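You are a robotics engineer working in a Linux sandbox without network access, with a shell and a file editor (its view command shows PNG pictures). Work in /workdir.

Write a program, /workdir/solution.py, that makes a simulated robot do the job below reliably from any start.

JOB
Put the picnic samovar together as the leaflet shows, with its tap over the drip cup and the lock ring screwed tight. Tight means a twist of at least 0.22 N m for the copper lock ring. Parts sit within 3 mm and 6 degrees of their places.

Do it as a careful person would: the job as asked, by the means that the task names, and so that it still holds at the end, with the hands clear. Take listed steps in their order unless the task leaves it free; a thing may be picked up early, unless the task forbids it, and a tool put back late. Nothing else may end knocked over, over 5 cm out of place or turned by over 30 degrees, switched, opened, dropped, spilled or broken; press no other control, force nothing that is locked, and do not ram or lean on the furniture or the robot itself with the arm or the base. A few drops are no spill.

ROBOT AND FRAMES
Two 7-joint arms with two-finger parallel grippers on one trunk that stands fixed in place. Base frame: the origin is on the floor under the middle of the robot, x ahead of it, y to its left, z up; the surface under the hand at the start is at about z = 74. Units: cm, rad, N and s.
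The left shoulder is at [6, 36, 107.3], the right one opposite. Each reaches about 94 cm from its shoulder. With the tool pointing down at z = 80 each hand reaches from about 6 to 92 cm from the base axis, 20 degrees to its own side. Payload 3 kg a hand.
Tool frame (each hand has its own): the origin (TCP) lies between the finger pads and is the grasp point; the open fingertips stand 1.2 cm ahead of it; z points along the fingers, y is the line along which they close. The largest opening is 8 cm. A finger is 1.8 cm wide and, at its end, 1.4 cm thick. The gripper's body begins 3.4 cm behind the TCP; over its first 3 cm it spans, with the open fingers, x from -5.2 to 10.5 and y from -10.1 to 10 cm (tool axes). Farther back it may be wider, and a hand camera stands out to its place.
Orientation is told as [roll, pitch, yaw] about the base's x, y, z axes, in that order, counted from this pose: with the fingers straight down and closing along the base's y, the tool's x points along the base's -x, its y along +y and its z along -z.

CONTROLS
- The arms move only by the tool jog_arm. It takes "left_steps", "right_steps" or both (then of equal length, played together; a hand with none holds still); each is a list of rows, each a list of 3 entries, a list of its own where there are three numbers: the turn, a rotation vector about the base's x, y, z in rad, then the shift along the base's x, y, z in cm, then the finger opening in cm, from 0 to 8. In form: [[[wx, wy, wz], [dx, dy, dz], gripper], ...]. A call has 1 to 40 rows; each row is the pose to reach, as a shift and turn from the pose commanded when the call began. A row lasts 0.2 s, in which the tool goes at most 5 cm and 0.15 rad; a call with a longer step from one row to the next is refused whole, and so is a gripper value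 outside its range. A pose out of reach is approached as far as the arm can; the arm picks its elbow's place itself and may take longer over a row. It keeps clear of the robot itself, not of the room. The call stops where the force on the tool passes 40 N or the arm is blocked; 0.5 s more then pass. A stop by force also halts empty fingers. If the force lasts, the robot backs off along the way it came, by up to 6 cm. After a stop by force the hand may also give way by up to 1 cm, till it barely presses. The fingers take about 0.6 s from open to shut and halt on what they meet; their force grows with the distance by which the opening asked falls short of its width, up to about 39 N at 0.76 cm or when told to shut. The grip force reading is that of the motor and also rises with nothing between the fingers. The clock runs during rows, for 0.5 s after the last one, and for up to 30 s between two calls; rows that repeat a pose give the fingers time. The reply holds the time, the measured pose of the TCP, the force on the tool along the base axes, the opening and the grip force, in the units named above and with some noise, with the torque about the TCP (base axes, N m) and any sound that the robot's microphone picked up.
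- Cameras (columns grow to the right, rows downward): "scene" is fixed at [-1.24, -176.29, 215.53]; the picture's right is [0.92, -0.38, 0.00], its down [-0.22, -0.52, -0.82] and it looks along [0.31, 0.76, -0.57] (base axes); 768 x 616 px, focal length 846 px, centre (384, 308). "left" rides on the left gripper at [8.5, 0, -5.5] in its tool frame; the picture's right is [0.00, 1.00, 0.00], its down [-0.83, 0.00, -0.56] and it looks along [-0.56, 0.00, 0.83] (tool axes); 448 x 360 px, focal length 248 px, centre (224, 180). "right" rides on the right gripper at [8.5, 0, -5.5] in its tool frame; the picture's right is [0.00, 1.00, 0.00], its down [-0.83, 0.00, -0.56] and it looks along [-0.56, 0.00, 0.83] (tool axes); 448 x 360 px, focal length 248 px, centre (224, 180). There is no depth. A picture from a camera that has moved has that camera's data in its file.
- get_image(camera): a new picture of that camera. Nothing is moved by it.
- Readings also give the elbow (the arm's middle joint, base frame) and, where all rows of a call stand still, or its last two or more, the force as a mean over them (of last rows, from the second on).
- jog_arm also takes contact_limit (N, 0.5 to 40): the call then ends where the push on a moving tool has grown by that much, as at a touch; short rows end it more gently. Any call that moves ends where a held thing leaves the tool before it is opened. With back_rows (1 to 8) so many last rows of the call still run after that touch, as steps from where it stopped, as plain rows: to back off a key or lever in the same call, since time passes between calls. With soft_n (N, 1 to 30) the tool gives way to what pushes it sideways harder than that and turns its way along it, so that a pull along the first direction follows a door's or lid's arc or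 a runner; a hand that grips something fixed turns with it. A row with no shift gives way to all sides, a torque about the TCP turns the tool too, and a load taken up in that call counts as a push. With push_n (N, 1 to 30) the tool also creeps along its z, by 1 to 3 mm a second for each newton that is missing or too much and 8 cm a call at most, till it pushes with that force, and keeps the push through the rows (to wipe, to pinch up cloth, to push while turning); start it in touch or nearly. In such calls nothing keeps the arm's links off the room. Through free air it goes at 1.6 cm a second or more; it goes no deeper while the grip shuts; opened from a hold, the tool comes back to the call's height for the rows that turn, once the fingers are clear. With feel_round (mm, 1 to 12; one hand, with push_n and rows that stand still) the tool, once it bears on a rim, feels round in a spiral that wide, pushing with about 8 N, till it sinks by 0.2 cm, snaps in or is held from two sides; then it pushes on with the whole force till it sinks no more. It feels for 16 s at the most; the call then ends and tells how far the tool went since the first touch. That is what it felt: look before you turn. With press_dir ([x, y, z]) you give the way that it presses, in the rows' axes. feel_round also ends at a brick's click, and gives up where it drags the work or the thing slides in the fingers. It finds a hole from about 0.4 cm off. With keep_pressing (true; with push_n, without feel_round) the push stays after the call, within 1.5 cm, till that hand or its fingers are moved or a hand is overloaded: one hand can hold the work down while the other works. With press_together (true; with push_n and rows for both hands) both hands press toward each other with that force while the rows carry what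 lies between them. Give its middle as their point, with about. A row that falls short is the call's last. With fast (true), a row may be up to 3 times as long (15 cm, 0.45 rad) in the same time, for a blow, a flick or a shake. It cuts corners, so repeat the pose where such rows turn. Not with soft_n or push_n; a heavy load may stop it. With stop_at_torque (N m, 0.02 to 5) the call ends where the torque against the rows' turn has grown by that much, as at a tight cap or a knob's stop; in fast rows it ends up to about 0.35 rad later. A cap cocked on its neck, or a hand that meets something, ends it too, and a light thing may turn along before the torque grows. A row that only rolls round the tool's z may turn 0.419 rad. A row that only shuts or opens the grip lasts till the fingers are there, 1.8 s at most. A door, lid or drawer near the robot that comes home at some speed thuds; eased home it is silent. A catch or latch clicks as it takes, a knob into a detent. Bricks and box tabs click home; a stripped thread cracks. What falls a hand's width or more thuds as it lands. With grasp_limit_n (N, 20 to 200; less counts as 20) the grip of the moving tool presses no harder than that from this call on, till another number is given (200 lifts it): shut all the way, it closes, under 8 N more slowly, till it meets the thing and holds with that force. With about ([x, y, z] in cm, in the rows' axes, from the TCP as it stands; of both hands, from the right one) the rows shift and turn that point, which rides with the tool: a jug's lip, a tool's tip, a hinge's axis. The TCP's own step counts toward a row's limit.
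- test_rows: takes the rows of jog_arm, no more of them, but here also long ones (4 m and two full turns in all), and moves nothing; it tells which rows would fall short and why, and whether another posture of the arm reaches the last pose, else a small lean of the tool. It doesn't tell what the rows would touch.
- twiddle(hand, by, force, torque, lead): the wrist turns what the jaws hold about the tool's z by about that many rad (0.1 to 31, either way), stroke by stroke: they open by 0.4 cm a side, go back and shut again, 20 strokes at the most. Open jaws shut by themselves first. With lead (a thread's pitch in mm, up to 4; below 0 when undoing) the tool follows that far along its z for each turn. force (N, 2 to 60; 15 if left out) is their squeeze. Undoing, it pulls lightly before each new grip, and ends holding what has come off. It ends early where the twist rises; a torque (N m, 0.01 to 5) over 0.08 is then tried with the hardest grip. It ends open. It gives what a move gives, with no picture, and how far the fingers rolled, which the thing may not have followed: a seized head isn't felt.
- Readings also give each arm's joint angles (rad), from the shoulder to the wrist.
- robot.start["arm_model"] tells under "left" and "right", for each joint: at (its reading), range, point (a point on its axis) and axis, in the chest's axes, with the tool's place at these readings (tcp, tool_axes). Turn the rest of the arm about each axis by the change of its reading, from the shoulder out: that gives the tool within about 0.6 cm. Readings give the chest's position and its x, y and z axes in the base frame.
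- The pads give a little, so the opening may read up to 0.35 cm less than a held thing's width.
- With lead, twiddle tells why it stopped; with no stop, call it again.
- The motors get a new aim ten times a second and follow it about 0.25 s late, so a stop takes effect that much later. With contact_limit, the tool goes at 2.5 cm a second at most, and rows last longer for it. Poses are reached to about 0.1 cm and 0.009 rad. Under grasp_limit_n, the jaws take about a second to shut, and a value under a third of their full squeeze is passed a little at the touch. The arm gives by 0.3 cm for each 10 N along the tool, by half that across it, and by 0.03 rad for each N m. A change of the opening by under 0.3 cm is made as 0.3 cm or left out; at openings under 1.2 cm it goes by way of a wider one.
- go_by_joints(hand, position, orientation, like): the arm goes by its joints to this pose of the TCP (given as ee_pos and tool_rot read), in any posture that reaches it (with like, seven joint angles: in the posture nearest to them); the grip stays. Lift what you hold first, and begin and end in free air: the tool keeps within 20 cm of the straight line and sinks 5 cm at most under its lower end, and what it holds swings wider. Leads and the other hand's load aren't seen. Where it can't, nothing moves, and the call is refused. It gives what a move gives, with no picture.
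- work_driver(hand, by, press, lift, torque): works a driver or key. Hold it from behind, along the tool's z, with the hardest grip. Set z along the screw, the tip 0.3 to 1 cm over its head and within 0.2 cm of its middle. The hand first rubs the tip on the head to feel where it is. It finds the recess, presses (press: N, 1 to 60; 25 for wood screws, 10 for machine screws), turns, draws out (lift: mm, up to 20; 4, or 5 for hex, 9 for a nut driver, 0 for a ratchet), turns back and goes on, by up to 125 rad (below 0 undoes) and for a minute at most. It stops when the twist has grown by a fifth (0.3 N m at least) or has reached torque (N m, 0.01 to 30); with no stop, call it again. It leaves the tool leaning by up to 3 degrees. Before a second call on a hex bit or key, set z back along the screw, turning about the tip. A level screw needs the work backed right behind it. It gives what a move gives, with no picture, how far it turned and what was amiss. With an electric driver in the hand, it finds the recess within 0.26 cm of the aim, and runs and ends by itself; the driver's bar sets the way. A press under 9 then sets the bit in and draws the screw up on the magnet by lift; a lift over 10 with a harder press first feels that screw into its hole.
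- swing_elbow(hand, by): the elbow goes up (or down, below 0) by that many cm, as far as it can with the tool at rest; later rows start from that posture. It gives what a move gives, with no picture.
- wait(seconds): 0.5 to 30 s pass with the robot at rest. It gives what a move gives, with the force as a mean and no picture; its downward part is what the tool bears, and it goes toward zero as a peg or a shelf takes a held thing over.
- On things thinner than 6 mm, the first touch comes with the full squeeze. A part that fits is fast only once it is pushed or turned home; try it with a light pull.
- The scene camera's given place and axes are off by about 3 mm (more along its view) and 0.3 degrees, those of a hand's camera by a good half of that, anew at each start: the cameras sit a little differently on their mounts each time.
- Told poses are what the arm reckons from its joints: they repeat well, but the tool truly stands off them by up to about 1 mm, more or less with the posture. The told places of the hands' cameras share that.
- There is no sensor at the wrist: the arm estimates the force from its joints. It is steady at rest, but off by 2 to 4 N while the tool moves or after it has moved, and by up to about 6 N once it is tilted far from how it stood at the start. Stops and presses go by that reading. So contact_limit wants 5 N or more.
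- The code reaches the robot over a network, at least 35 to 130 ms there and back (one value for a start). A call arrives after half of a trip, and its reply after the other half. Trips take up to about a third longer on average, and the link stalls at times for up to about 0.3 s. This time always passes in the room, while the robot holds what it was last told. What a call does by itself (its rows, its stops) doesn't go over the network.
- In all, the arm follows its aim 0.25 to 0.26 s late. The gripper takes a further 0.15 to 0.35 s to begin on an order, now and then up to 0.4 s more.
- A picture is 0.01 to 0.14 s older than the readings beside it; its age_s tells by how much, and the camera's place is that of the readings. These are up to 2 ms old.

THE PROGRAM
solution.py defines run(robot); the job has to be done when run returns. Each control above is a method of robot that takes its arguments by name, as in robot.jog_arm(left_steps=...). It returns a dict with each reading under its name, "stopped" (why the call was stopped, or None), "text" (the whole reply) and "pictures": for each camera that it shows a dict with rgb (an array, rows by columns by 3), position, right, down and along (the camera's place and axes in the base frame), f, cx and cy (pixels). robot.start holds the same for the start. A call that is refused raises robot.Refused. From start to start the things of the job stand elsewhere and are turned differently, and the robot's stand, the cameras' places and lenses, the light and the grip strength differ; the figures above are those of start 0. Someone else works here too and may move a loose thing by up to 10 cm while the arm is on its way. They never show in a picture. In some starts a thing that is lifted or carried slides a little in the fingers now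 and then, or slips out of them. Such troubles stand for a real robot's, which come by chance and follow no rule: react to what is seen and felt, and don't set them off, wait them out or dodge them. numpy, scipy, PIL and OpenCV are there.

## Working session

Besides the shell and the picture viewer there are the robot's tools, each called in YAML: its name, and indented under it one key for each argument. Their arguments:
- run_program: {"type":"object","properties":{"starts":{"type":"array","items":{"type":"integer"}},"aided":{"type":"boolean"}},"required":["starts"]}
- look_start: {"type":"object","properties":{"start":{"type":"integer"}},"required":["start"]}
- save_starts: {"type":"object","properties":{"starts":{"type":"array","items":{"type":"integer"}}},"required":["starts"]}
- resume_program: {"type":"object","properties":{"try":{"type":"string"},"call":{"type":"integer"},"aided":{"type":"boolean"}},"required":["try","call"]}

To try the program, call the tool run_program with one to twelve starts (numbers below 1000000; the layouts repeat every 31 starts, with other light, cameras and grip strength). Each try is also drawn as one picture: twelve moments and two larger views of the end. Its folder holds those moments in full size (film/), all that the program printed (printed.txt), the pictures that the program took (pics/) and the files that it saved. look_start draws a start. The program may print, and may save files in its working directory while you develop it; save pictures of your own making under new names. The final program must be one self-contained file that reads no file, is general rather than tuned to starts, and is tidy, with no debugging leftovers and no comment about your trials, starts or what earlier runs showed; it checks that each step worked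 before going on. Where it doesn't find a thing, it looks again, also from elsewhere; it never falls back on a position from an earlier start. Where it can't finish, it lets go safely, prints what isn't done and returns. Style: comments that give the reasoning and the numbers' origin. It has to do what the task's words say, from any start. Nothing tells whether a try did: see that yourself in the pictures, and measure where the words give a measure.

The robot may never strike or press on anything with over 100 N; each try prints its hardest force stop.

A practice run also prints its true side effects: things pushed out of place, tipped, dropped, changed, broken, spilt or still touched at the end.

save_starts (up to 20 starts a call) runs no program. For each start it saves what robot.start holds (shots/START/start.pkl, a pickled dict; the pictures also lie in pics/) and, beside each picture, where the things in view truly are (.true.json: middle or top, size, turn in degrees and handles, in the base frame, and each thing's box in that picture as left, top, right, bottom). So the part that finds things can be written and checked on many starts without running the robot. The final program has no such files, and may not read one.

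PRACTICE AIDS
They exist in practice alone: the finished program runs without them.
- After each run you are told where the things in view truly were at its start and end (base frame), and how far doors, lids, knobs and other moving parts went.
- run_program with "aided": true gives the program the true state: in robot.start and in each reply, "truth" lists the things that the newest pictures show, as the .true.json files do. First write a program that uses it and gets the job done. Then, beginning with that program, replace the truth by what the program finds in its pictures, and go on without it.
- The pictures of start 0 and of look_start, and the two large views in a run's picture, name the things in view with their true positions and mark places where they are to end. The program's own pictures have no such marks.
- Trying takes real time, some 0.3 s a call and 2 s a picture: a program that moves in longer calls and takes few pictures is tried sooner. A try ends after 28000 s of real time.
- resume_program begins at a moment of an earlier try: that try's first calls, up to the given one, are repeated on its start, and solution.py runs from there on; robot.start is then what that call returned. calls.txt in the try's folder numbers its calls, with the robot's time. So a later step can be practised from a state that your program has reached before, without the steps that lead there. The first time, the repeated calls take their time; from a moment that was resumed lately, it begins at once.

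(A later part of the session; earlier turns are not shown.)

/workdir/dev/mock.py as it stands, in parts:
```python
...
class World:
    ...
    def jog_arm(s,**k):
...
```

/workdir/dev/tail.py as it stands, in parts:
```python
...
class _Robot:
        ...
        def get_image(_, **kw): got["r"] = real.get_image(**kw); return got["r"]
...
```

```bash
cd /workdir && cat src/g_job.py | sed -n 380,740p
```

```text
            return table.seat(name)[:3, :3] @ inward

        def is_home():
            return (tool(0 * UP) - arm.pose)[:3, 3] @ way() < home

        def measure(slide):
            views.append(arm.look())
            self.locate_held(arm, views[-1])
            self.locate(part.on, views[-2:], slide, [(SHAPES[name], arm.pose @ arm.grip)])

        self.travel(arm, arm.within_reach(tool(part.entry + 3.5 * UP)))
        measure(0.2)
        for attempt in range(3):
            arm.move(tool(part.entry + 0.9 * UP), step=1.0)
            measure(0.08)
            arm.move(tool(part.entry + start), step=0.5)
            for limit in (6, 10):
                arm.feel(tool(0.6 * inward + lift), limit)
                if is_home():
                    return
            if attempt:
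                arm.move(arm.pose, rest=3, push_n=10, feel_round=3, press_dir=way().tolist())
                if is_home():
                    return
            arm.move(tool(part.entry + start), step=0.7, rest=0)
        raise Mishap(f"the {name} does not go into its seat")

    # ------------------------------------------------------------ the leaflet's steps

    def sight_in_seat(self, name, views, depth=0.0):
        """The pose in which the views show a part that should be in its seat, or that much deeper."""
        table, shape = self.table, SHAPES[name]
        self.locate(PARTS[name].on, views, 0.1)
        expected = upright(*(table.seat(name)[:3, 3] - depth * UP), heading_of(table.poses[name]))
        spread = [0.15, 0.15, 0.15, 0.02, 0.02, 1e-4 if shape.round else 0.4 / shape.radius]
        # Any jolt of the tank may spin the key, and a push of under 1 N at the tap turns the tank.
        spins = {"key": ANY[:12], "tank": np.arange(-2, 3) * 0.1}.get(name, ONE)
        seen = max((fit(views, shape, expected @ upright(0, 0, 0, spin), spread, table.things(name)) for spin in spins),
                   key=weight)
        if not shows_in_seat(name, seen):
            raise Mishap(f"the {name} is not to be seen in its seat")
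        return seen.pose

    def check_seat(self, name, views):
        """Makes sure that a part sits in its seat; tells by how much it is turned there."""
        table = self.table
        pose = self.sight_in_seat(name, views)
        if not table.imagine(**{name: pose}).in_seat(name):
            table.poses[name] = pose
            raise Mishap(f"the {name} sits off its seat")
        table.set(name, upright(*pose[:2, 3], table.seat(name)[2, 3], heading_of(pose)))
        return heading_of(table.off_seat(name))

    def square(self, name, look):
        """Checks a part in the views that look() gives, and turns it in its seat while it is askew."""
        for turns_left in (3, 2, 1, 0):
            askew = self.check_seat(name, look())
            if abs(askew) < ASKEW * (1 if turns_left else 2):
                return
            if turns_left:
                self.turn_back(name, askew)
        raise Mishap(f"the {name} stays askew")

    def turn_back(self, name, askew):
        table = self.table
        if name == "tank" and "ring" in table.seated:  # which covers the chimney
            with self.tank_squared():
                return
        plan = table.plan(name, table.poses[name], self.arms)
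        if plan.arm:
            self.hover(name, plan)
            self.close_in(name, plan)
            self.grasp(name, plan)
            axis = frame((plan.arm.pose @ plan.arm.grip)[:3, 3])
            plan.arm.move(axis @ upright(0, 0, 0, -askew) @ inverse(axis) @ plan.arm.pose, step=0.5)
            self.let_go(plan.arm, table.seat(name)[2, 3])
        elif name == "key":
            self.sweep_key(np.sign(askew))

    def sweep_key(self, side):
        """Brings round a key that is turned by over 0.7 rad, where the palm would meet the tank in grasping it.

        The shut fingertips pass 0.85 cm in front of its axis, toward that side, and take the bow's front edge
        along till it is within 0.5 rad of square. At this lean their corner is 1.33 cm ahead of the TCP."""
        table = self.table
        start, end = (table.seat("key") @ tool_at((-0.85 - 1.33, side * y, 4.6), pitch=-0.45) for y in (-3, 1))
        arm = min(self.arms, key=lambda arm: table.awkwardness(arm, start, 0, table.things(), 0))
        self.park(self.other(arm))
        self.travel(arm, start @ frame((0, 0, -4)), opening=0)
        for pose in (start, end):
            if arm.feel(pose):
                raise Mishap("the fingers met something beside the key")
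        arm.move(end @ frame((0, 0, -4)), step=1.5)

    def inspect(self, name, arm):
        """The key's thin bow shows its heading only from the side; the tank's shows best beside the foot's."""
        if name == "key":
            self.square(name, lambda: self.circle(SHAPES[name], self.table.poses[name], (-1, 1)))
        elif name == "tank":
            self.square(name, lambda: [self.front_view(arm)])
        elif name == "pot":
            self.square(name, lambda: self.circle(SHAPES[name], self.table.poses[name], [0]))
        else:
            self.check_seat(name, [arm.look()] if arm else self.circle(SHAPES[name], self.table.poses[name], [0]))

    def stand_foot(self):
        """Shifts the foot, if it stands where the hands would lack room or reach."""
        table = self.table
        if self.site is None or apart(SHAPES["foot"], self.site, table.poses["foot"]) > 1.5:
            site = table.site(self.arms)
            if not table.imagine(set(table.loose()) - {"foot"}).plan("foot", site, self.arms).arm:
                self.draw_foot(site)
                site = table.site(self.arms)
            if apart(SHAPES["foot"], site, table.poses["foot"]) > 0.5:
                self.carry_foot(site)
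            self.site = table.poses["foot"]

    def carry_foot(self, site):
        """The heavy foot stays between the trays, and is raised just enough to pass over their rims."""
        arm = self.take("foot", site).arm
        tool = site @ inverse(arm.grip)
        self.draw_out(arm)
        arm.move(arm.within_reach(shifted(tool, UP * 2.0)), step=1.0)
        self.set_down(arm, tool, TABLE)
        self.locate("foot", [self.front_view(arm)], 0.3, least=SURE)

    def draw_foot(self, site):
        """Slides a foot whose socket is out of reach lengthwise toward its site, the fingertips in the cup's ring."""
        table = self.table
        length = min(-(inverse(table.poses["foot"]) @ site)[0, 3], 11)
        if length < 2 or "cup" in table.seated:
            return

        def tool(lean, height):
            tips = table.seat("cup")[:3, 3] + UP * (height + 0.9 * abs(np.sin(lean)))
            return tool_at(tips, 0, lean) @ frame((0, 0, -1.2))

        arm, lean = min(itertools.product(self.arms, LEANS), key=lambda way: 10 * abs(way[1])
                        + table.awkwardness(way[0], tool(way[1], 1), 0, table.things(), 4))
        self.park(self.other(arm))
        self.travel(arm, arm.within_reach(tool(lean, 5)), opening=0)
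        self.locate("foot", [arm.look()], 0.3)
        arm.move(tool(lean, 1), step=1.0)
        arm.feel(tool(lean, -0.5))
        # Without the push the arm's give would lift the fingertips out of the ring, in which they have 1 cm of play.
        pull = -table.poses["foot"][:3, 0]
        arm.move(shifted(arm.pose, length * pull), step=0.3, push_n=6)
        table.poses["foot"] = shifted(table.poses["foot"], (length - 1) * pull)
        self.survey()

    def stand_up(self, name):
        """Sets a toppled part upright. One that lies upside down needs a first round to get onto its side."""
        for _ in range(4):
            if not self.table.toppled(name):
                return
            self.shift(name, None)
        raise Mishap(f"the {name} won't stand up")

    def assemble(self, name):
        table, arm = self.table, None
        if name not in table.poses:
            self.survey()
        # The foot is carried by its socket, which the tank will fill, and not with a loose part on it.
        if "tank" not in table.seated and not table.on_foot(name):
            self.stand_foot()
        if name != "foot":
            if not (table.in_seat(name) and (name == "key" or abs(heading_of(table.off_seat(name))) < 0.3)):
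                if name != "key":  # which hardly stands by itself, and goes from where it lies into the tap
                    self.stand_up(name)
                plan = self.take(name, table.seat(name))
                arm = plan.arm
                self.draw_out(arm)
                self.put(arm, plan.goal)
                self.let_go(arm, table.seat(name)[2, 3])
            self.inspect(name, arm)
        table.seated.append(name)

    def hold_tank(self, arm, grasp, ahead):
        """Turns the tank by its tap till that is over the cup, or that many rad past it.

        The tap sits low, so a push there doesn't tip the tank as one at a handle would. The fingers then stay
        0.2 cm off it on both sides: they bar the tank from turning, but don't strain it in its socket."""
        table = self.table
        self.travel(arm, table.poses["tank"] @ grasp @ frame((0, 0, -6)), opening=8)
        self.locate("tank", [arm.look()], 0.1)
        tool = table.poses["tank"] @ grasp
        arm.move(tool @ frame((0, 0, -3)), step=1.5, rest=0)
        if arm.feel(tool, 8) and np.linalg.norm((tool - arm.pose)[:3, 3]) > 0.6:
            raise Mishap("the fingers met something at the tap")
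        for gap in (0.45, -0.36):  # the last, short step touches gently, and presses with about 17 N
            arm.fingers_to(TAP_WIDTH + gap)
        if abs(arm.width - TAP_WIDTH) > 0.22:
            raise Mishap("the fingers missed the tap")
        square = upright(*table.poses["tank"][:3, 3], heading_of(table.poses["foot"]) + ahead)
        arm.move(square @ grasp, step=0.3)
        table.set("tank", square)
        arm.fingers_to(TAP_WIDTH + 0.45)

    @contextlib.contextmanager
    def tank_squared(self, ahead=0.0):
        """Has one hand square the tank and keep it so; gives the arm that is left for the ring, and the holding one."""
        cost, arm, holder, handle = self.table.plan_twist(self.arms)
        if cost == np.inf:
            raise Mishap("the hands have no room at the tank")
        self.park(arm)
        try:
            self.hold_tank(holder, handle, ahead)
            yield arm, holder
        finally:
            holder.fingers_to(8)
            holder.move(holder.pose @ frame((0, 0, -6)), step=1.5, rest=0)
            self.park(holder)

    def twist(self, arm):
        """Winds the ring a little farther and lets go; tells by how much the wrist's torque fell with that."""
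        arm.move(arm.pose @ upright(0, 0, 0, 0.08), step=0.3, rest=3)  # half of it takes up the give of arms and pads
        wound = arm.torque[2]
        arm.fingers_to(6.5)
        return wound - arm.torque[2]

    def screw(self, arm, holder):
        """Turns the ring down in strokes of the wrist, till it takes the twist.

        The lid is a hard stop, and a fast stroke into it would jolt the loose parts out of their seats. So the
        last rad is slow, and the grip so light that the pads slip by 0.7 N m. The torque that the joints
        tell is off by up to 0.3 N m in motion, so a stop only counts once twist() has borne it out at rest."""
        table, lead, start = self.table, RING_PITCH / (2 * np.pi), 0
        first = arm.bearing(table.poses["ring"]) + arm.sign * np.mean(arm.TWIST) + STROKE / 2

        def tool(angle, height=0.0):
            return tool_at(table.poses["ring"][:3, 3] + PARTS["ring"].hold + UP * height, first - angle)

        self.travel(arm, arm.within_reach(tool(0, 6)), opening=7.5)
        try:
            self.locate("ring", [arm.look()], 0.1, holder.things())
            arm.move(tool(0, 2), step=1.5)
            arm.feel(tool(0), 8)
            for squeeze in [20] * 12 + [200] * 6:  # the thread's three turns take six strokes; 200 is no limit
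                arm.move(arm.pose, opening=0, rest=2, grasp_limit_n=squeeze)
                if abs(arm.width - PARTS["ring"].width) > 0.35:
                    raise Mishap("the fingers missed the lock ring")
                left = (table.poses["ring"][2, 3] - table.seat("ring")[2, 3] + RING_TRAVEL) / lead
                fast = left > 1.5
                angles = np.linspace(start, min(STROKE, start + left - 1) if fast else STROKE, 5)[1:]
                pace = dict(step=10, fast=True, stop_at_torque=0.5) if fast else dict(step=1.3, stop_at_torque=0.25)
                stopped = arm.move(*(tool(angle, -lead * (angle - start)) for angle in angles), **pace)
                tight = stopped and self.twist(arm) > TWIST
                end = first - arm.angles(arm.pose)[0]
                table.poses["ring"] = shifted(table.poses["ring"], -UP * lead * min(end - start, left))
                if tight:
                    return
                if (start := end) > STROKE - 0.5:
                    arm.fingers_to(7.5)
                    arm.move(*(tool(angle) for angle in np.linspace(end, 0, 5)[1:]), step=4.5)
                    start = 0
            raise Mishap("the lock ring does not come tight")
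        finally:
            arm.move(arm.pose, opening=7.5, rest=2, grasp_limit_n=200)
            arm.move(shifted(arm.pose, UP * 0.5), arm.within_reach(shifted(arm.pose, UP * 6)), step=1.5)

    def tighten(self):
        """Screws the ring down with one hand, while the other keeps the tank from turning along."""
        table = self.table
        self.check_seat("tank", [self.front_view(None)])
        # The twist will take the tank back by 0.06 rad: its tap's play between the fingers, and the arm's give.
        with self.tank_squared(ahead=0.06) as (arm, holder):
            self.screw(arm, holder)
        if self.sight_in_seat("ring", [arm.look()], RING_TRAVEL)[2, 3] > table.seat("ring")[2, 3] - RING_TRAVEL / 2:
            raise Mishap("the lock ring has not come down on the lid")
        self.tight = True
        self.recheck_tap()

    def recheck_tap(self):
        """Whatever shakes the tank may turn it, or jolt its key round or out."""
        self.inspect("tank", None)
        self.table.reopen("key")

    def review(self):
        """A last look at the whole samovar with the hand well clear of it; in doubt, from both sides too."""
        doubted = PARTS
        for yaw in (0, 0.6, -0.6):
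            side = self.table.poses["foot"] @ upright(0, 0, 0, yaw)
            doubted = self.astray(self.view_from(side @ tool_at((-25, 0, 28), pitch=-0.5)), doubted, DOUBTFUL)
            if not doubted:
                return
        raise Mishap(f"the {doubted[0]} is no longer to be seen in its seat")

    # ------------------------------------------------------------ the whole

    def free_hands(self):
        """Sets down what a hand still holds, if need be right where it is, and raises the hands off the work."""
        for arm in self.arms:
            with contextlib.suppress(Mishap):
                if arm.held:
                    self.put_back(arm)
            if arm.held:
                arm.held = None
                with contextlib.suppress(Mishap):
                    arm.feel(at_height(arm.pose, TABLE))
                arm.fingers_to(min(arm.width + 2, 8))
            with contextlib.suppress(Mishap):
                rise = np.clip(TABLE + 30 - arm.pose[2, 3], 0, 12)
                arm.move(shifted(arm.pose, UP * min(rise, 1)), arm.within_reach(shifted(arm.pose, UP * rise)), step=2.0)

    def take_stock(self):
        """Looks round after a mishap, and opens the steps of those parts again that a falling one may have knocked."""
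        table = self.table
        self.survey()
        name = table.due()
        if name in ("pot", "cover") and np.linalg.norm(table.off_seat(name)[:3, 3]) > 4:
            table.reopen(PARTS[name].on)
        if "tank" not in table.seated:
            table.reopen("cup")
        elif self.tight:
            self.recheck_tap()

    def open_steps(self):
        """The leaflet's steps that are still to do, as (words, method)."""
        for name in PARTS:
            if name not in self.table.seated:
                yield f"placing the {name}", functools.partial(self.assemble, name)
            if name == "ring" and not self.tight:
                yield "tightening the lock ring", self.tighten

    def run(self):
        """Does the first open step till none is left. After a mishap it frees the hands and takes stock first."""
        mishaps, unsure = collections.Counter(), False
        while steps := list(self.open_steps()):
            words, step = steps[0]
            try:
                (self.take_stock if unsure else step)()
                unsure = False
            except (Mishap, self.robot.Refused) as mishap:
                mishaps[words] += 1
                if mishaps[words] == TRIES:
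                    raise
                print(f"{mishap}; trying again")
                self.free_hands()
                unsure = True
        self.review()


def run(robot):
    job = Job(robot)
    try:
        job.run()
    except Exception as trouble:  # whatever it is, the hands have to let go safely
        undone = ", ".join(words for words, _ in job.open_steps()) or "the last check"
        print(f"Not done: {undone} ({trouble})")
        with contextlib.suppress(Mishap, robot.Refused):
            job.free_hands()
            for arm in job.arms:
                job.park(arm)
```

```bash
cd /workdir && cat src/a_head.py src/c_parts.py src/e_arm.py; cat dev/exp_cage.py dev/jolts.py; ls runs | tail -30
```

```text
"""Puts the picnic samovar together as its leaflet shows, and screws the lock ring tight.

The leaflet's steps: 1 foot, 2 drip cup and ash drawer, 3 grate, 4 tank with its tap over the cup,
5 tap key with its bow across the tap, 6 lid, 7 lock ring, 8 crown, 9 pot, 10 cover.

Each part has a small solid model. The cameras give no depth, so a part's pose is found by laying its
model's edges on the edges in a hand camera's pictures. The same models give the clearances by which
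arm, grasp and way are chosen. A part is measured from afar, from over it, between the open fingers,
in the hand, and at last in its seat, to which it is lowered by touch. Before it is carried off, the
free hand looks whether its neighbours have been moved. One hand turns the ring while the other keeps
the tank from turning along.

Whatever is not seen or felt as expected raises a Mishap. The hands are then freed, the table is
surveyed anew, and the first open step is tried again.

Units are cm, rad and N. Poses are 4 x 4 matrices, in the base frame unless told otherwise.
"""
import collections
import contextlib
import copy
import functools
import itertools

import cv2
import numpy as np
from scipy.ndimage import gaussian_filter
from scipy.spatial.transform import Rotation

# ---------------------------------------------------------------- the parts
# Sizes were measured in close pictures. Each part's origin is on its axis, at its underside;
# x points away from the tap, and y to the side of the pot's spout.

BRASS, COPPER, IRON, CHINA, WOOD, ENAMEL = range(6)

SHAPES = {
    "foot": Shape(
        Solid(mirrored([(6.06, 3.88), (5.76, 4.85), (5.24, 5.7), (4.42, 6.19), (3.44, 6.48), (-4.0, 6.46),
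                        (-12.49, 4.48), (-13.41, 4.03), (-14.19, 3.13), (-14.47, 2.03)]), (0, 0.35), colour=BRASS),
        spun([(2.27, 0.35), (2.49, 0.35), (2.49, 0.75), (2.27, 0.75)], BRASS, x=-11.0),
        block((-4.05, -2.45), (-3.95, 3.95), (0.35, 2.3), BRASS),
        block((2.45, 4.05), (-3.95, 3.95), (0.35, 2.3), BRASS),
        block((-4.1, 4.1), (-4.0, 4.0), (2.3, 2.73), BRASS),
        spun([(0, 2.73), (3.39, 2.73), (3.39, 2.97), (2.34, 3.62), (3.1, 4.6), (3.2, 6.0), (2.74, 6.0), (2.76, 4.6),
              (0, 4.6)], BRASS)),
    "cup": Shape(
        spun([(0, 0), (1.95, 0), (2.03, 0.74), (2.77, 1.26), (2.85, 2.6), (2.58, 2.6), (2.51, 1.31), (1.79, 0.59),
              (0, 0.59)], BRASS)),
    "drawer": Shape(
        Solid(mirrored([(0, 2.12), (1.73, 2.12), (1.73, 1.9), (0.25, 1.9)]), (0, 6.55),
              frame(axes=np.roll(np.eye(3), 2, 0)), IRON),
        *(block((-1.9, 1.9), y, (0.25, 1.73), IRON) for y in ((0, 0.22), (6.33, 6.55))),
        block((-2.67, 2.67), (-0.26, 0), (0, 1.95), BRASS), block((-0.58, 0.58), (-2.78, -0.26), (0.14, 1.9), WOOD)),
    "grate": Shape(
        spun([(0, 0), (2.6, 0), (2.6, 0.5), (0.56, 0.5), (0.56, 2.65), (0.42, 2.8), (0, 2.8)], IRON)),
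    "tank": Shape(
        spun([(0, 0), (2.58, 0), (2.62, 0.7), (4.73, 2.56), (5.31, 3.56), (5.43, 7.05), (5.61, 9.63), (5.05, 11.2),
              (4.61, 11.2), (4.61, 4.0), (1.9, 3.0), (1.9, 15.8), (1.55, 15.8), (1.55, 3.0), (0, 3.0)], BRASS),
        spun([(0, 2.2), (0.98, 2.2), (0.98, 4.6), (0.65, 4.6), (0.58, 2.6), (0, 2.6)], BRASS, x=-8.51),
        *tube([(-5.0, 0, 3.39), (-7.6, 0, 3.39)], 0.5, BRASS),
        *tube([(-9.4, 0, 3.39), (-10.5, 0, 3.39), (-11.0, 0, 2.9), (-11.0, 0, 1.55)], 0.36, BRASS),
        *(rod for y in (-1, 1) for rod in tube([(-2.37, 7.8 * y, 9.62), (2.37, 7.8 * y, 9.62)], 0.63, WOOD)),
        *(rod for y in (-1, 1) for x in (-2.0, 2.0)
          for rod in tube([(x, 5.2 * y, 7.9), (x, 6.9 * y, 8.1), (x, 7.7 * y, 9.3)], 0.25, BRASS))),
    "key": Shape(
        spun([(0, 0), (0.5, 0), (0.5, 2.0), (0.74, 2.07), (0.41, 2.61), (0, 2.61)], BRASS),
        slab([(0.5, 2.55), (1.28, 3.61), (1.1, 4.57), (0, 5.18), (-1.1, 4.57), (-1.28, 3.61), (-0.5, 2.55)],
             (-0.24, 0.24), BRASS)),
    "lid": Shape(
        spun([(1.95, 0), (4.5, 0), (4.5, 0.5), (5.2, 0.5), (5.2, 0.77), (2.5, 1.48), (2.5, 2.6), (1.95, 2.6)], BRASS)),
    "ring": Shape(
        spun([(1.94, 0), (2.77, 0), (2.77, 1.2), (1.94, 1.2)], COPPER)),
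    "crown": Shape(
        spun([(2.0, 0), (2.33, 0), (2.29, 1.74), (2.88, 2.21), (2.9, 3.1), (2.43, 3.1), (2.2, 2.2), (1.73, 2.2),
              (1.75, 1.37), (2.0, 1.37)], BRASS)),
    "pot": Shape(
        spun([(0, 0), (2.08, 0), (2.13, 1.02), (3.37, 1.93), (3.69, 3.01), (3.47, 3.99), (2.22, 5.1), (2.2, 5.87),
              (1.82, 5.87), (1.82, 2.0), (0, 2.0)], CHINA),
        *tube([(0, 3.5, 2.63), (0, 4.95, 3.1), (0, 5.5, 4.7), (0, 6.25, 5.55)], 0.41, CHINA),
        *tube([(0, -3.1, 4.43), (0, -4.8, 4.82), (0, -5.68, 4.17), (0, -5.35, 2.75), (0, -3.5, 2.1)], 0.34, CHINA)),
    "cover": Shape(
        spun([(0, 0), (1.66, 0), (1.7, 0.6), (2.2, 0.6), (2.25, 0.89), (0.55, 1.5), (0, 1.5)], CHINA),
        spun([(0, 1.5), (0.5, 1.5), (0.67, 1.75), (0.68, 2.68), (0.4, 3.0), (0, 3.0)], BRASS)),
}
FOOT_BODY = Shape(*SHAPES["foot"].solids[2:])  # without the plate, on which a fallen part may lie
STAND = Shape(spun([(0.6, 0), (1.2, 0), (1.2, 1.2), (0.6, 1.2)], WOOD))  # holds the key upright on its tray
KEY_IN_STAND = Shape(*SHAPES["key"].solids, *STAND.solids)
TRAY_HALF = np.array([15.5, 13.5])
TRAY = Shape(
    block((-15.2, 15.2), (-13.2, 13.2), (0, 0.6), ENAMEL),
    *(block(sorted((14.9 * x, 15.5 * x)), (-13.5, 13.5), (0, 1.4), ENAMEL) for x in (-1, 1)),
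    *(block((-15.5, 15.5), sorted((12.9 * y, 13.5 * y)), (0, 1.4), ENAMEL) for y in (-1, 1)))

# on, seat: the part that it goes on, and where in that part's frame. entry: from where, counted from
# the seat, it slides in. hold: the grasp point. opening, width: of the fingers, round it and on it.
# closing: the tool's yaws against the part that suit its faces. alike: the turns that change nothing.
# cants: tips of the closing line. The key's bow has seven sides and rolls between level pads; tipped
# by the slope of a side, one pad lies on that side and the other on the corner opposite.
Part = collections.namedtuple("Part", "on seat entry hold opening width closing alike cants", defaults=[(0,)])
ANY, HALF, ONE = np.arange(24) * np.pi / 12, np.array([0, np.pi]), np.zeros(1)
# The foot's weight lies toward the cup's end, and would tip it round pads that close across it. Its socket
# has twelve sides; these yaws lay the pads flat on the ones nearest to its length.
LENGTHWISE = np.radians([75, 105, 255, 285])
PARTS = {  # in the leaflet's order
    "foot": Part(None, None, UP * 0.3, (0, 0, 5.8), 8.0, 6.2, LENGTHWISE, ONE),
    "cup": Part("foot", (-10.98, 0, 0.4), UP * 0.35, (0, 0, 2.3), 7.6, 5.6, ANY, ANY),
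    "drawer": Part("foot", (0, -4.05, 0.4), np.array([0, -7.2, 0]), (0, -1.75, 1.4), 3.5, 1.2, ONE + np.pi / 2, ONE),
    "grate": Part("foot", (0, 0, 4.6), UP * 1.4, (0, 0, 2.85), 2.3, 1.12, ANY, ANY),
    "tank": Part("foot", (0, 0, 5.2), UP * 0.8, (0, 0, 14.3), 6.5, 3.8, ANY, ONE),
    "key": Part("tank", (-8.51, 0, 2.6), UP * 2.0, (0, 0, 3.75), 4.5, 2.46, HALF, HALF, (-0.18, 0.18)),
    "lid": Part("tank", (0, 0, 10.7), UP * 5.1, (0, 0, 2.85), 7.5, 4.93, ANY, ANY),
    "ring": Part("tank", (0, 0, 13.9), UP * 1.9, (0, 0, 1.35), 7.5, 5.57, ANY, ANY),
    "crown": Part("tank", (0, 0, 14.5), UP * 1.3, (0, 0, 2.6), 7.6, 5.74, ANY, ANY),
    "pot": Part("crown", (0, 0, 2.2), UP * 0.9, (0, 0, 6.4), 6.4, 4.45, ANY, ONE),
    "cover": Part("pot", (0, 0, 5.2), UP * 0.6, (0, 0, 2.9), 3.5, 1.29, ANY, ANY),
}
# Where a part that has fallen over can be pinched. face: the yaw of the closing line against the part, which
# also turns the point; None where any yaw will do.
Waist = collections.namedtuple("Waist", "point width face cant", defaults=[None, 0])
WAISTS = {
    "cup": [Waist((0, 0, 2.0), 5.62)],
    "drawer": [Waist((-1.6, 0, 1.0), 1.18, np.pi / 2), *(Waist((x, 0, 0.9), 4.24, np.pi / 2) for x in (1.5, 5.3))],
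    "grate": [Waist((0, 0, 2.0), 1.12), Waist((0, 0, 0.25), 5.2)],
    "tank": [Waist((0, 0, 14.5), 3.8)],
    "key": [*(Waist((0, 0, 3.9), 2.46, 0, cant) for cant in PARTS["key"].cants), Waist((0, 0, 3.9), 0.48, np.pi / 2)],
    "lid": [Waist((0, 0, 2.1), 4.95), *(Waist((0, y, 0.6), 3.25) for y in (3.57, -3.57))],
    "ring": [Waist((0, 0, 0.6), 5.55)],
    "crown": [Waist((0, 0, 2.6), 5.76)],
    "pot": [Waist((0, 0, 5.9), 4.43), Waist((0, 0, 3.1), 7.36)],
    "cover": [Waist((0, 0, 2.4), 1.32), Waist((0, 0, 0.75), 4.45)],
}
SPOUTED = ("tank", "pot")  # round bodies, whose turn shows only by their tap, spout and handles
LOOKALIKES = ("cup", "ring", "crown")  # all round, 5.6 to 5.8 cm wide and of a warm colour
RING_TRAVEL = 0.6  # from where its thread begins till it bears on the lid
RING_PITCH = 0.2   # a turn, right-handed
TAP, TAP_WIDTH = (-8.51, 0, 3.4), 1.96  # the middle of the tap's body; its width between the pads
TANK_LUGS = [TAP, (0, 7.8, 9.62), (0, -7.8, 9.62)]  # tap and handles; one of them sticks up from a fallen tank

# The hand in the tool's frame, from the task's figures and from the other hand's pictures.
FINGER = Shape(slab([(0, 1.2), (1.4, 1.2), (1.4, -0.35), (2.6, -2.1), (2.6, -3.4), (1.3, -3.4), (1.6, -2.1),
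                     (0.75, -0.6), (0, -0.6)], (-0.9, 0.9)))
PAD_EDGES = np.array([[(0.75, 0.3, 1.04), (0.75, 0.78, 1.04)], [(0.75, 1.025, 0.94), (0.75, 1.025, -0.52)],
                      [(0.65, 0.775, -0.62), (-0.65, 0.775, -0.62)], [(-0.75, 0.25, -0.62), (-0.75, 0.68, -0.62)]])
PALM = Shape(
    block((-2.1, 2.1), (-10.3, 10.3), (-11.0, -3.4)), block((-5.2, -2.1), (-1.4, 1.4), (-8.0, -4.5)),
    block((7.9, 10.6), (-1.3, 1.3), (-8.1, -5.1)), block((2.1, 7.9), (-1.0, 1.0), (-10.0, -7.0)),
    spun([(0, -27.0), (6.0, -27.0), (4.4, -10.5), (0, -10.5)], None))


def fingers(tool, opening):
    """Both fingers, as (shape, pose)."""
    return [(FINGER, tool @ upright(0, 0, 0, half) @ frame((0, opening / 2, 0))) for half in (0, np.pi)]


# ---------------------------------------------------------------- the arms

class Mishap(Exception):
    """A step went wrong in a way that a fresh look and another try may mend."""


class Arm:
    """One arm: its readings, its reach, and its moves along lines."""
    # From the arm's model: the wrist lies 20.7 cm behind the TCP and 8.8 cm beside the tool's axis,
    # and at most 71.9 cm from the shoulder. The last joint's range is -3.65 to 2.08 rad; TWIST keeps inside it.
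    WRIST_BACK, WRIST_ASIDE, STRETCH, TWIST = 20.7, 8.8, 71.9, (-3.3, 1.85)

    def __init__(self, robot, side, traces):
        self.robot, self.side, self.sign = robot, side, 1 if side == "left" else -1
        chest = frame(robot.start["chest position"], np.transpose(robot.start["chest axes"]))
        self.shoulder = carry(chest, robot.start["arm_model"][side]["point"][0])
        self.held, self.grip = None, None  # the part in the fingers, and its pose in the tool's frame
        self.source = None    # the part's pose and the tool's when it was taken, and the opening round it
        self.traces = traces  # where the pose is noted in which a part slips
        self.mounts = []      # measures of the camera's mount
        self.read(robot.start)
        self.opening = min(self.width, 8.0)

    def read(self, reply):
        roll, pitch, yaw = reply[self.side + "_tool_rot"]
        self.pose = tool_at(reply[self.side + "_ee_pos"], yaw, pitch, roll)
        self.width, self.torque = reply[self.side + "_width"], reply[self.side + "_torque"]
        # Steep leans swing the elbow sideways, and it stays there; the shoulder then soon meets a stop.
        self.swivelled = abs(reply[self.side + "_joint angles"][2]) > 0.7
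        return reply

    def look(self):
        """A view through this hand's camera. The first ones with open fingers also tell its true mount."""
        picture = self.robot.get_image(camera=self.side)["pictures"][self.side]
        if len(self.mounts) < 5 and self.width > 7.5 and not self.held:
            self.mounts.append(mount_error(View(picture, self.pose, self.width)))
        return View(picture, self.pose, self.width, np.median(self.mounts or [np.zeros(3)], 0))

    def bearing(self, pose):
        return np.arctan2(*(pose[:3, 3] - self.shoulder)[1::-1])

    def angles(self, pose):
        """Yaw, pitch and roll of a pose, the yaw taken within the last joint's range."""
        roll, pitch, yaw = Rotation.from_matrix(pose[:3, :3] @ TOOL_DOWN).as_euler("xyz")
        near = self.bearing(pose) + self.sign * np.mean(self.TWIST)
        return np.array([near + wrap(yaw - near), pitch, roll])

    def line(self, one, two, spacing=1.0):
        """Poses from one to the other, that many cm apart; 12 cm count for a rad, about the hand's own size."""
        start, swing, way = self.angles(one), self.angles(two) - self.angles(one), (two - one)[:3, 3]
        count = int(max(np.linalg.norm(way[:2]), 12 * np.abs(swing).max()) / spacing) + 2
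        return [tool_at(one[:3, 3] + share * way, *(start + share * swing)) for share in np.linspace(0, 1, count)]

    def rows(self, poses):
        """Rows count from the measured pose, so each call also takes out the last one's error."""
        return {self.side + "_steps": [[turn_vector(pose[:3, :3] @ self.pose[:3, :3].T).tolist(),
                                        (pose[:3, 3] - self.pose[:3, 3]).tolist(), float(self.opening)]
                                       for pose in poses]}

    def can_follow(self, *poses):
        """Whether the joints allow a way through the poses; with a steeply leaning tool, reach alone doesn't tell."""
        way = [pose for one, two in zip((self.pose, *poses), poses) for pose in self.line(one, two, 10)[1:]]
        return "fall short" not in self.robot.test_rows(**self.rows(way))["text"]

    def wrist(self, pose):
        behind = pose[:3, 3] - self.WRIST_BACK * pose[:3, 2]
        home = self.shoulder - behind
        return behind + self.WRIST_ASIDE * unit(home - (home @ pose[:3, 2]) * pose[:3, 2])

    def spare(self, pose):
        """How many cm farther the arm could stretch at this pose."""
        return self.STRETCH - np.linalg.norm(self.wrist(pose) - self.shoulder)

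    def within_reach(self, pose):
        """The pose, drawn level toward the shoulder as far as need be."""
        while (lack := 0.7 - self.spare(pose)) > 0:
            pose = shifted(pose, (lack + 0.05) * unit((self.shoulder - pose[:3, 3]) * [1, 1, 0]))
        return pose

    def forearm(self, pose):
        """Points along the underside of the wrist and forearm, which are about 14 cm thick."""
        wrist = self.wrist(pose)
        along = unit((self.shoulder - wrist) * [1, 1, 0])
        round_it = [7 * (np.sin(a) * np.cross(UP, along) - np.cos(a) * UP) for a in np.linspace(-1.6, 1.6, 11)]
        return np.array([wrist + back * along + out for back in range(-4, 24, 2) for out in round_it])

    def move(self, *poses, opening=None, step=4.0, rest=1, **options):
        """Goes through the poses at step cm a row; tells whether a touch under contact_limit ended it."""
        self.opening = self.opening if opening is None else opening
        poses = [self.pose, *poses]
        legs = [(b[:3, 3] - a[:3, 3], turn_vector(b[:3, :3] @ a[:3, :3].T)) for a, b in zip(poses, poses[1:])]
        # 0.03 rad of turn count as a cm, which keeps the fastest rows within their limit of 0.15 rad.
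        ends = np.cumsum([0] + [max(np.linalg.norm(way), np.linalg.norm(swing) / 0.03, 1e-6) for way, swing in legs])
        path = []
        for done in np.linspace(0, ends[-1], int(ends[-1] / step) + 2)[1:]:
            k = np.searchsorted(ends, done) - 1
            share = (done - ends[k]) / (ends[k + 1] - ends[k])
            path.append(frame(poses[k][:3, 3] + share * legs[k][0], turn(share * legs[k][1]) @ poses[k][:3, :3]))
        path += [poses[-1]] * rest
        for first in range(0, len(path), 40):
            stopped = self.read(self.robot.jog_arm(**self.rows(path[first:first + 40]), **options))["stopped"]
            if self.held and (self.width < 0.15 or "left the tool" in (stopped or "")):
                lost, self.held = self.held, None
                self.traces[lost] = self.pose @ self.grip
                raise Mishap(f"the {lost} slipped out of the fingers")
            if stopped and options:
                return True
            missed = np.linalg.norm(self.pose[:3, 3] - path[first:first + 40][-1][:3, 3])
            if stopped or (missed > 1.0 and "push_n" not in options):
                raise Mishap(f"the {self.side} arm was held up: {stopped or 'out of reach'}")
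        return False

    def feel(self, pose, limit=6.0):
        """Creeps to the pose; tells whether it met something first. 6 N is just above the reading's drift."""
        return self.move(pose, step=0.25 if self.held else 0.5, contact_limit=limit)

    def fingers_to(self, opening):
        self.move(self.pose, opening=opening, rest=2)

    def unswivel(self):
        """Brings the elbow back over the line from the shoulder to the hand, which points down in free air."""
        with contextlib.suppress(self.robot.Refused):
            self.read(self.robot.go_by_joints(hand=self.side, position=self.pose[:3, 3].tolist(),
                                              orientation=[0, 0, 0], like=[0, -0.4, 0, 2.55, 0, 1.0, 0]))

    def things(self):
        """The hand and what it holds, as (shape, pose)."""
        load = [(SHAPES[self.held], self.pose @ self.grip)] if self.held else []
        return [(PALM, self.pose), *fingers(self.pose, self.width), *load]


import numpy as np
N={'samovar foot':'foot','samovar tank':'tank','iron grate':'grate','samovar ring lid':'lid','tap key':'key','copper lock ring':'ring','brass drip cup':'cup'}
L=open('log.txt','w')
def show(r,tag=''):
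    t={N[o['name']]:o for o in r.get('truth') or [] if o['name'] in N}
    print(tag, r['time'], *[f"{n}={o['centre']} y{o['yaw']:.0f} t{o['tilt']}" for n,o in t.items() if n in('key','tank','cup','ring','foot')], 'R',r['right_contact_force'],r['right_width'],'L',r['left_contact_force'],r['left_torque'][2],'heard' if 'heard' in r['text'] else '',(r['stopped'] or '')[:20],file=L,flush=True)
    return r
def swing(robot,a,n,op,dz=0,**k):
    return show(robot.jog_arm(left_steps=[[[0,0,a*(i+1)/n],[0,0,dz*(i+1)/n],op] for i in range(n)],**k))
def run(robot):
    r=show(robot.start); p0=np.array(r['left_ee_pos'])
    robot.get_image(camera='scene')
    show(robot.jog_arm(right_steps=[[[0,0,0],[0,0,0],6.1]]*3),'cage')
    r=show(robot.jog_arm(left_steps=[[[0,0,0],[0,0,0],0]]*3,grasp_limit_n=20),'shut')
    for rep in range(60):
        for s in (1,-1):
            n=14
            rows=[[[0,0,s*4.1*(i+1)/n],[0,0,s*0.13*(i+1)/n],0] for i in range(n)]
            r=show(robot.jog_arm(left_steps=rows+rows[-1:],fast=True,stop_at_torque=0.5))
            if r['stopped']: print(r['stopped'],r['left_tool_rot'],rep,s); return
    print(r['left_ee_pos'],r['left_tool_rot'])
import sys,re
for f in sys.argv[1:]:
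    last=None
    for l in open(f):
        y={m[1]:(float(m[3]),eval(m[2])) for m in re.finditer(r'(\w+)=(\[.*?\]) y(-?\d+)',l)}
        if not {'key','tank','cup','foot'}<=set(y): continue
        s=(y['key'][0]-y['tank'][0],y['cup'][0]-y['foot'][0],y['cup'][1][2]*10)
        if last is None or max(abs(a-b) for a,b in zip(s,last))>=2 or l[:4] not in('shut',) and l[0]!=' ': print(l.strip()[:260]); last=s
    print(l.strip()[:260])
086_start116
086_start117
086_start118
086_start119
086_start120
086_start61
086_start90
086_start91
086_start92
087_start116
088_start116
089_start116
089_start150
089_start151
089_start152
090_start116
091_start200
091_start201
091_start202
091_start203
091_start204
091_start205
091_start206
091_start207
091_start208
091_start209
091_start210
091_start211
092_start203
093_start203
```

```bash
cd /workdir && ls runs/091_start210; cat runs/091_start210/printed.txt; grep -n -i "stop\|force" runs/091_start210/calls.txt | cut -c1-260 | head -20; sed -n 20,90p runs/091_start210/calls.txt | cut -c1-220
```

```text
calls.txt
film
film.png
pics
printed.txt
solution.py
the foot is not where it was; trying again
neither hand can take the foot where it lies; trying again
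20 59.2 s jog_arm
21 59.3 s get_image
22 61.3 s jog_arm
23 62.3 s jog_arm
24 62.4 s get_image
25 65.0 s jog_arm
26 66.7 s jog_arm
27 69.0 s jog_arm
28 69.9 s jog_arm
29 70.0 s get_image
30 102.8 s jog_arm
31 103.8 s jog_arm
32 107.6 s jog_arm
33 109.7 s jog_arm
34 109.8 s get_image
35 111.6 s jog_arm
36 113.0 s jog_arm
37 116.6 s jog_arm
38 118.6 s jog_arm
39 120.9 s jog_arm
40 122.6 s jog_arm
41 122.7 s get_image
42 125.4 s jog_arm
43 127.1 s jog_arm
44 127.2 s get_image
45 129.2 s jog_arm
46 130.2 s jog_arm
47 132.4 s jog_arm
48 133.4 s jog_arm
49 133.4 s get_image
50 164.4 s jog_arm
51 165.4 s jog_arm
52 168.2 s jog_arm
53 169.2 s jog_arm
54 170.8 s jog_arm
55 171.8 s jog_arm
56 171.9 s get_image
57 173.8 s jog_arm
58 174.8 s jog_arm
59 174.9 s get_image
60 176.5 s jog_arm
61 177.5 s jog_arm
62 179.7 s jog_arm
63 180.7 s jog_arm
64 180.7 s get_image
65 213.5 s jog_arm
66 214.5 s jog_arm
67 218.3 s jog_arm
68 221.1 s jog_arm
69 221.1 s get_image
70 223.0 s jog_arm
71 224.5 s jog_arm
72 231.6 s jog_arm
73 233.6 s jog_arm
74 235.6 s jog_arm
75 236.6 s jog_arm
76 236.6 s get_image
77 238.3 s jog_arm
78 239.2 s jog_arm
79 239.3 s get_image
80 241.7 s jog_arm
81 243.4 s jog_arm
82 245.7 s jog_arm
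83 246.6 s jog_arm
84 246.7 s get_image
85 279.5 s jog_arm
86 280.5 s jog_arm
87 283.8 s jog_arm
88 285.2 s jog_arm
89 285.3 s get_image
90 288.0 s jog_arm
```

```bash
cd /workdir && sed -n 236,266p runs/091_start203/calls.txt | cut -c1-260; ls runs/092_start203 runs/093_start203; cat runs/093_start203/printed.txt | cut -c1-400 | head -30
```

```text
236 387.8 s jog_arm
237 390.1 s jog_arm
238 391.9 s jog_arm
239 398.2 s jog_arm
240 399.2 s jog_arm
241 399.3 s get_image
242 400.7 s jog_arm
243 402.3 s jog_arm
244 404.8 s jog_arm
245 409.2 s jog_arm
246 411.9 s jog_arm
247 418.9 s jog_arm
248 420.9 s jog_arm
249 424.5 s jog_arm
250 426.1 s jog_arm
251 433.1 s jog_arm
252 435.6 s jog_arm
253 439.2 s jog_arm
254 440.8 s jog_arm
255 447.8 s jog_arm
256 450.0 s jog_arm
257 455.2 s jog_arm
258 456.8 s jog_arm
259 463.7 s jog_arm
260 466.3 s jog_arm
261 467.9 s jog_arm
262 469.7 s jog_arm
263 471.5 s jog_arm
264 472.9 s jog_arm
265 474.1 s jog_arm
266 477.6 s jog_arm
runs/092_start203:
calls.txt
film
film.png
pics
printed.txt
solution.py

runs/093_start203:
calls.txt
film
film.png
pics
printed.txt
solution.py
time: 466.3 | left_ee_pos: [63.85, 0.07, 82.62] | left_tool_rot: [0.002, -0.735, -0.1] | left_contact_force: [1.2, 0.6, 0.2] | left_mean force: [0.83, 0.52, 0.1] | left_torque: [0.18, -0.09, -0.13] | left_width: 2.96 | left_gripper_force: 0.1 | left_joint angles: [0.318, 0.675, 0.23, 1.859, -1.829, 0.387, 2.054] | left_elbow: [30.11, 26.11, 126.9] | right_ee_pos: [73.43, -0.8, 93.92] | right_tool_
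```

```bash
cd /workdir && cat runs/093_start203/printed.txt | fold -w 250 | head -30; echo; cat runs/093_start203/solution.py | head -30; echo; cat runs/092_start203/printed.txt | fold -w 250 | head -40; cat runs/092_start203/solution.py | head -40; nproc
```

```text
time: 466.3 | left_ee_pos: [63.85, 0.07, 82.62] | left_tool_rot: [0.002, -0.735, -0.1] | left_contact_force: [1.2, 0.6, 0.2] | left_mean force: [0.83, 0.52, 0.1] | left_torque: [0.18, -0.09, -0.13] | left_width: 2.96 | left_gripper_force: 0.1 | left_
joint angles: [0.318, 0.675, 0.23, 1.859, -1.829, 0.387, 2.054] | left_elbow: [30.11, 26.11, 126.9] | right_ee_pos: [73.43, -0.8, 93.92] | right_tool_rot: [-0.002, 0.003, -3.028] | right_contact_force: [-0.3, 0.3, 1.1] | right_mean force: [1.29, -0.3
4, 0.16] | right_torque: [0.09, -0.18, 0.06] | right_width: 4.25 | right_gripper_force: 0.1 | right_joint angles: [0.702, 0.853, -0.347, 1.162, 0.283, 1.168, -2.899] | right_elbow: [29.9, -19.51, 122.19] | right joints allow a turn about the tool's z
 of: [5.236, -0.873] | chest position: [-0.0, -0.0, 107.31] | chest axes: [[1.0, 0.0, 0.0], [0.0, 1.0, -0.0001], [0.0, 0.0001, 1.0]] | heard: thud, thud, thud, thud | stops so far: 1, the hardest at 244 N | stopped in row 3 (left hand): the force on 
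the tool passed its limit at 244 N (the readings are from after the stop); the commanded pose is now

def run(robot):
    print(robot.start['text'].replace('\n', ' | ')[:1100])
    r = robot.get_image(camera='scene'); robot.get_image(camera='right'); robot.get_image(camera='left')

start time: 463.7 | left_ee_pos: [64.48, 0.12, 83.07] | left_tool_rot: [0.002, -0.749, -0.094] | left_contact_force: [1.2, 0.5, 0.2] | left_torque: [-0.14, 0.05, -0.16] | left_width: 2.46 | left_gripper_force: 0.1 | left_joint angles: [0.318, 0.675, 
0.229, 1.847, -1.834, 0.391, 2.058] | left_elbow: [30.2, 26.11, 126.91] | right_ee_pos: [73.36, -0.66, 93.92] | right_tool_rot: [0.0, 0.002, -3.026] | right_contact_force: [1.2, -0.3, 0.1] | right_torque: [0.07, 0.08, 0.02] | right_width: 7.49 | righ
t_gripper_force: 0.0 | right_joint angles: [0.705, 0.853, -0.347, 1.161, 0.281, 1.169, -2.897] | right_elbow: [29.91, -19.39, 122.19] | right joints allow a turn about the tool's z of: [5.236, -0.873] | chest position: [-0.0, -0.01, 107.31] | chest a
xes: [[1.0, 0.0, 0.0], [0.0, 1.0, 0.0], [0.0, 0.0, 1.0]]
    [('foot', [69.0, 0.0, 77.0], -99.0, 0), ('drawer', [72.8, -2.7, 75.4], -99.0, 0), ('tank', [70.5, -0.4, 87.1], -97.0, 0), ('grate', [73.3, -0.7, 80.0], -131.0, 0), ('lid', [73.4, -0.7, 91.2], -52.0, 0), ('key', [64.9, 0.3, 84.4], -98.0, 0), ('cup
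', [62.4, 1.0, 75.7], -176.0, 0), ('crown', [73.1, -40.1, 76.1], -89.0, 0), ('cover', [64.6, -39.7, 76.1], -89.0, 0), ('pot', [77.4, -25.8, 77.5], -89.0, 0), ('ring', [73.4, -0.7, 93.2], 31.0, 0), ('tray', [73.9, 27.2, 74.9], -93.0, 0), ('leaflet', [
104.3, -7.2, 87.3], -94.0, 0), ('tray', [74.5, -32.1, 74.7], -89.0, 0)]
pic taken
    [('foot', [69.0, 0.0, 77.0], -99.0, 0), ('drawer', [72.8, -2.7, 75.4], -99.0, 0), ('tank', [70.5, -0.4, 87.1], -97.0, 0), ('grate', [73.3, -0.7, 80.0], -131.0, 0), ('lid', [73.4, -0.7, 91.2], -52.0, 0), ('key', [64.9, 0.3, 84.4], -98.0, 0), ('cup
', [62.4, 1.0, 75.7], -176.0, 0), ('crown', [73.1, -40.1, 76.1], -89.0, 0), ('cover', [64.6, -39.7, 76.1], -89.0, 0), ('pot', [77.4, -25.8, 77.5], -89.0, 0), ('ring', [73.4, -0.7, 93.2], 31.0, 0), ('tray', [73.9, 27.2, 74.9], -93.0, 0), ('leaflet', [
104.3, -7.2, 87.3], -94.0, 0), ('tray', [74.5, -32.1, 74.7], -89.0, 0)]
shut time: 466.7 | left_ee_pos: [64.48, 0.12, 83.07] | left_tool_rot: [0.002, -0.749, -0.094] | left_contact_force: [1.1, 0.4, 0.2] | left_mean force: [1.18, 0.45, 0.2] | left_torque: [-0.14, 0.03, -0.15] | left_width: 2.46 | left_gripper_force: 0.1 
| left_joint angles: [0.318, 0.675, 0.229, 1.847, -1.834, 0.391, 2.058] | left_elbow: [30.2, 26.11, 126.91] | right_ee_pos: [73.35, -0.65, 93.93] | right_tool_rot: [0.0, 0.002, -3.028] | right_contact_force: [1.2, -0.4, 0.2] | right_mean force: [1.21
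, -0.37, 0.17] | right_torque: [0.11, 0.13, 0.02] | right_width: 5.54 | right_gripper_force: 16.2 | right_joint angles: [0.705, 0.853, -0.347, 1.161, 0.283, 1.169, -2.896] | right_elbow: [29.8, -19.4, 122.19] | right joints allow a turn about the too
l's z of: [5.236, -0.873] | chest position: [-0.0, -0.01, 107.31] | chest axes: [[1.0, 0.0, 0.0], [0.0, 1.0, 0.0], [0.0, 0.0, 1.0]]
    [('foot', [69.0, 0.0, 77.0], -99.0, 0), ('drawer', [72.8, -2.7, 75.4], -99.0, 0), ('tank', [70.5, -0.4, 87.1], -97.0, 0), ('lid', [73.4, -0.7, 91.2], -52.0, 0), ('key', [64.9, 0.3, 84.4], -98.0, 0), ('cup', [62.4, 1.0, 75.7], -176.0, 0), ('crown'
, [73.1, -40.1, 76.1], -89.0, 0), ('cover', [64.6, -39.7, 76.1], -89.0, 0), ('pot', [77.4, -25.8, 77.5], -89.0, 0), ('ring', [73.4, -0.7, 93.2], 31.0, 0), ('tray', [73.9, 27.2, 74.9], -93.0, 0), ('leaflet', [104.3, -7.2, 87.3], -94.0, 0), ('tray', [7
4.5, -32.1, 74.7], -89.0, 0)]
pic taken
    [('foot', [69.0, 0.0, 77.0], -99.0, 0), ('drawer', [72.8, -2.7, 75.4], -99.0, 0), ('tank', [70.5, -0.4, 87.1], -97.0, 0), ('lid', [73.4, -0.7, 91.2], -52.0, 0), ('key', [64.9, 0.3, 84.4], -98.0, 0), ('cup', [62.4, 1.0, 75.7], -176.0, 0), ('crown'
, [73.1, -40.1, 76.1], -89.0, 0), ('cover', [64.6, -39.7, 76.1], -89.0, 0), ('pot', [77.4, -25.8, 77.5], -89.0, 0), ('ring', [73.4, -0.7, 93.2], 31.0, 0), ('tray', [73.9, 27.2, 74.9], -93.0, 0), ('leaflet', [104.3, -7.2, 87.3], -94.0, 0), ('tray', [7
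4.5, -32.1, 74.7], -89.0, 0)]
def show(tag, r):
    print(tag, r['text'].replace('\n', ' | ')[:900])
    print('   ', [(o['name'].split()[-1], o['centre'], o['yaw'], o['tilt']) for o in r.get('truth') or []])
def run(robot):
    show('start', robot.start)
    show('pic', robot.get_image(camera='scene'))
    robot.get_image(camera='right'); robot.get_image(camera='left')
    show('shut', robot.jog_arm(right_steps=[[[0,0,0],[0,0,0],0]]*3, grasp_limit_n=20))
    show('pic', robot.get_image(camera='scene'))
2
```

```bash
cd /workdir && cat > dev/exp_close.py <<'EOF'
import numpy as np, time
N={'samovar foot':'foot','samovar tank':'tank','iron grate':'grate','samovar ring lid':'lid','tap key':'key','copper lock ring':'ring','brass drip cup':'cup'}
L=open('log.txt','w')
def show(r,tag=''):
    t={N[o['name']]:o for o in r.get('truth') or [] if o['name'] in N}
    print(tag, r['time'], *[f"{n}={o['centre']} y{o['yaw']:.0f} t{o['tilt']}" for n,o in t.items() if n in('key','tank','cup','ring','foot','lid')], 'R',r['right_contact_force'],r['right_width'],r['right_gripper_force'],'L',r['left_contact_force'],'heard' if 'heard' in r['text'] else '',(r['stopped'] or '')[:60],file=L,flush=True)
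    return r
def run(robot):
    rng=np.random.default_rng(1)
    r=show(robot.start,'start'); p0=np.array(r['right_ee_pos']); y0=r['right_tool_rot'][2]
    robot.get_image(camera='scene')
    state=dict(r=r)
    def go(a,op,n,tag,off=(0,0,0),rest=1,**k):
        r=state['r']
        d=p0+off-np.array(r['right_ee_pos']); w=(y0-a-r['right_tool_rot'][2]+np.pi)%(2*np.pi)-np.pi
        rows=[[[0,0,w*(i+1)/n],(d*(i+1)/n).tolist(),op] for i in range(n)]
        state['r']=show(robot.jog_arm(right_steps=rows+rows[-1:]*rest,**k),tag)
        return state['r']['stopped']
    def fing(op,tag,**k):
        state['r']=show(robot.jog_arm(right_steps=[[[0,0,0],[0,0,0],op]]*3,**k),tag)
        return state['r']['stopped']
    t0=time.time()
    for rep in range(90):
        s=1 if rep%2 else -1
        a=0.4+rng.uniform(-0.3,0.3)
        off=np.append(rng.normal(0,0.04,2),0)
        if go(a,7.5,5,'back',off,fast=True): break
        if fing(0,'shut',grasp_limit_n=20): break
        if go(a+0.5*s,0,2,'turn',off,fast=True,stop_at_torque=0.5): break
        if fing(7.5,'open'): break
    print(rep,time.time()-t0,state['r']['text'][-400:])
EOF
cp dev/exp_close.py solution.py
```

```text
(no output)
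```

resume_program:
  try: "091_start203"
  call: 259
  aided: true

```text
start 203: the program ran to its end; ended at 1108 s after 361 calls; force stops 0; side effects: none; picture: runs/094_start203/film.png
truly, at the start (base frame, cm): samovar foot middle [68.9, -6.4, 77.0], turned -92.0 degrees; ash drawer middle [64.5, -27.6, 75.6], turned -89.0 degrees; samovar tank middle [77.2, 31.0, 82.5], turned -93.0 degrees; iron grate middle [72.4, 18.8, 76.0], turned -93.0 degrees; samovar ring lid middle [83.1, -37.9, 75.9], turned -89.0 degrees; tap key middle [63.4, 19.3, 77.2], turned -93.0 degrees; brass drip cup middle [63.3, 26.3, 75.9], turned -93.0 degrees; samovar crown middle [73.1, -40.1, 76.1], turned -89.0 degrees; blue china cover middle [64.6, -39.7, 76.1], turned -89.0 degrees; blue china pot middle [77.4, -25.8, 77.5], turned -89.0 degrees; copper lock ring middle [63.5, 34.8, 75.2], turned -93.0 degrees; china teapot tray middle [74.5, -32.1, 74.7], turned -89.0 degrees; samovar tank tray middle [73.9, 27.2, 74.9], turned -93.0 degrees
truly, at the end (base frame, cm): samovar foot middle [69.4, -0.5, 77.0], turned -94.0 degrees; ash drawer middle [73.4, -3.0, 75.4], turned -94.0 degrees; samovar tank middle [70.8, -0.4, 87.1], turned -97.0 degrees; samovar ring lid middle [73.8, -0.8, 91.2], turned -55.0 degrees; tap key middle [65.3, 0.3, 84.4], turned -90.0 degrees; brass drip cup middle [62.6, -0.2, 75.7], turned -168.0 degrees; samovar crown middle [73.1, -40.1, 76.1], turned -89.0 degrees; blue china cover middle [64.6, -39.7, 76.1], turned -89.0 degrees; blue china pot middle [77.4, -25.8, 77.5], turned -89.0 degrees; copper lock ring middle [73.7, -0.8, 93.2], turned 44.0 degrees; samovar tank tray middle [73.9, 27.2, 74.9],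 turned -93.0 degrees; samovar leaflet middle [104.3, -7.2, 87.3], turned -94.0 degrees; china teapot tray middle [74.5, -32.1, 74.7], turned -89.0 degrees
89 1227.4483196735382 1, 0.5, -0.1]
right_mean force: [1.08, 1.28, 0.63]
right_torque: [0.09, 0.11, 0.11]
right_width: 7.53
right_gripper_force: 0.0
right_joint angles: [0.796, 0.892, -0.506, 1.15, 0.422, 1.199, -2.155]
right_elbow: [29.19, -17.99, 121.5]
right joints allow a turn about the tool's z of: [4.363, -1.571]
chest position: [-0.0, -0.01, 107.31]
chest axes: [[1.0, 0.0, 0.0], [0.0, 1.0, 0.0], [0.0, 0.0, 1.0]]
```

```bash
cd /workdir && cp dev/solution_v4.py solution.py; ls runs | tail -2
```

```text
093_start203
094_start203
```

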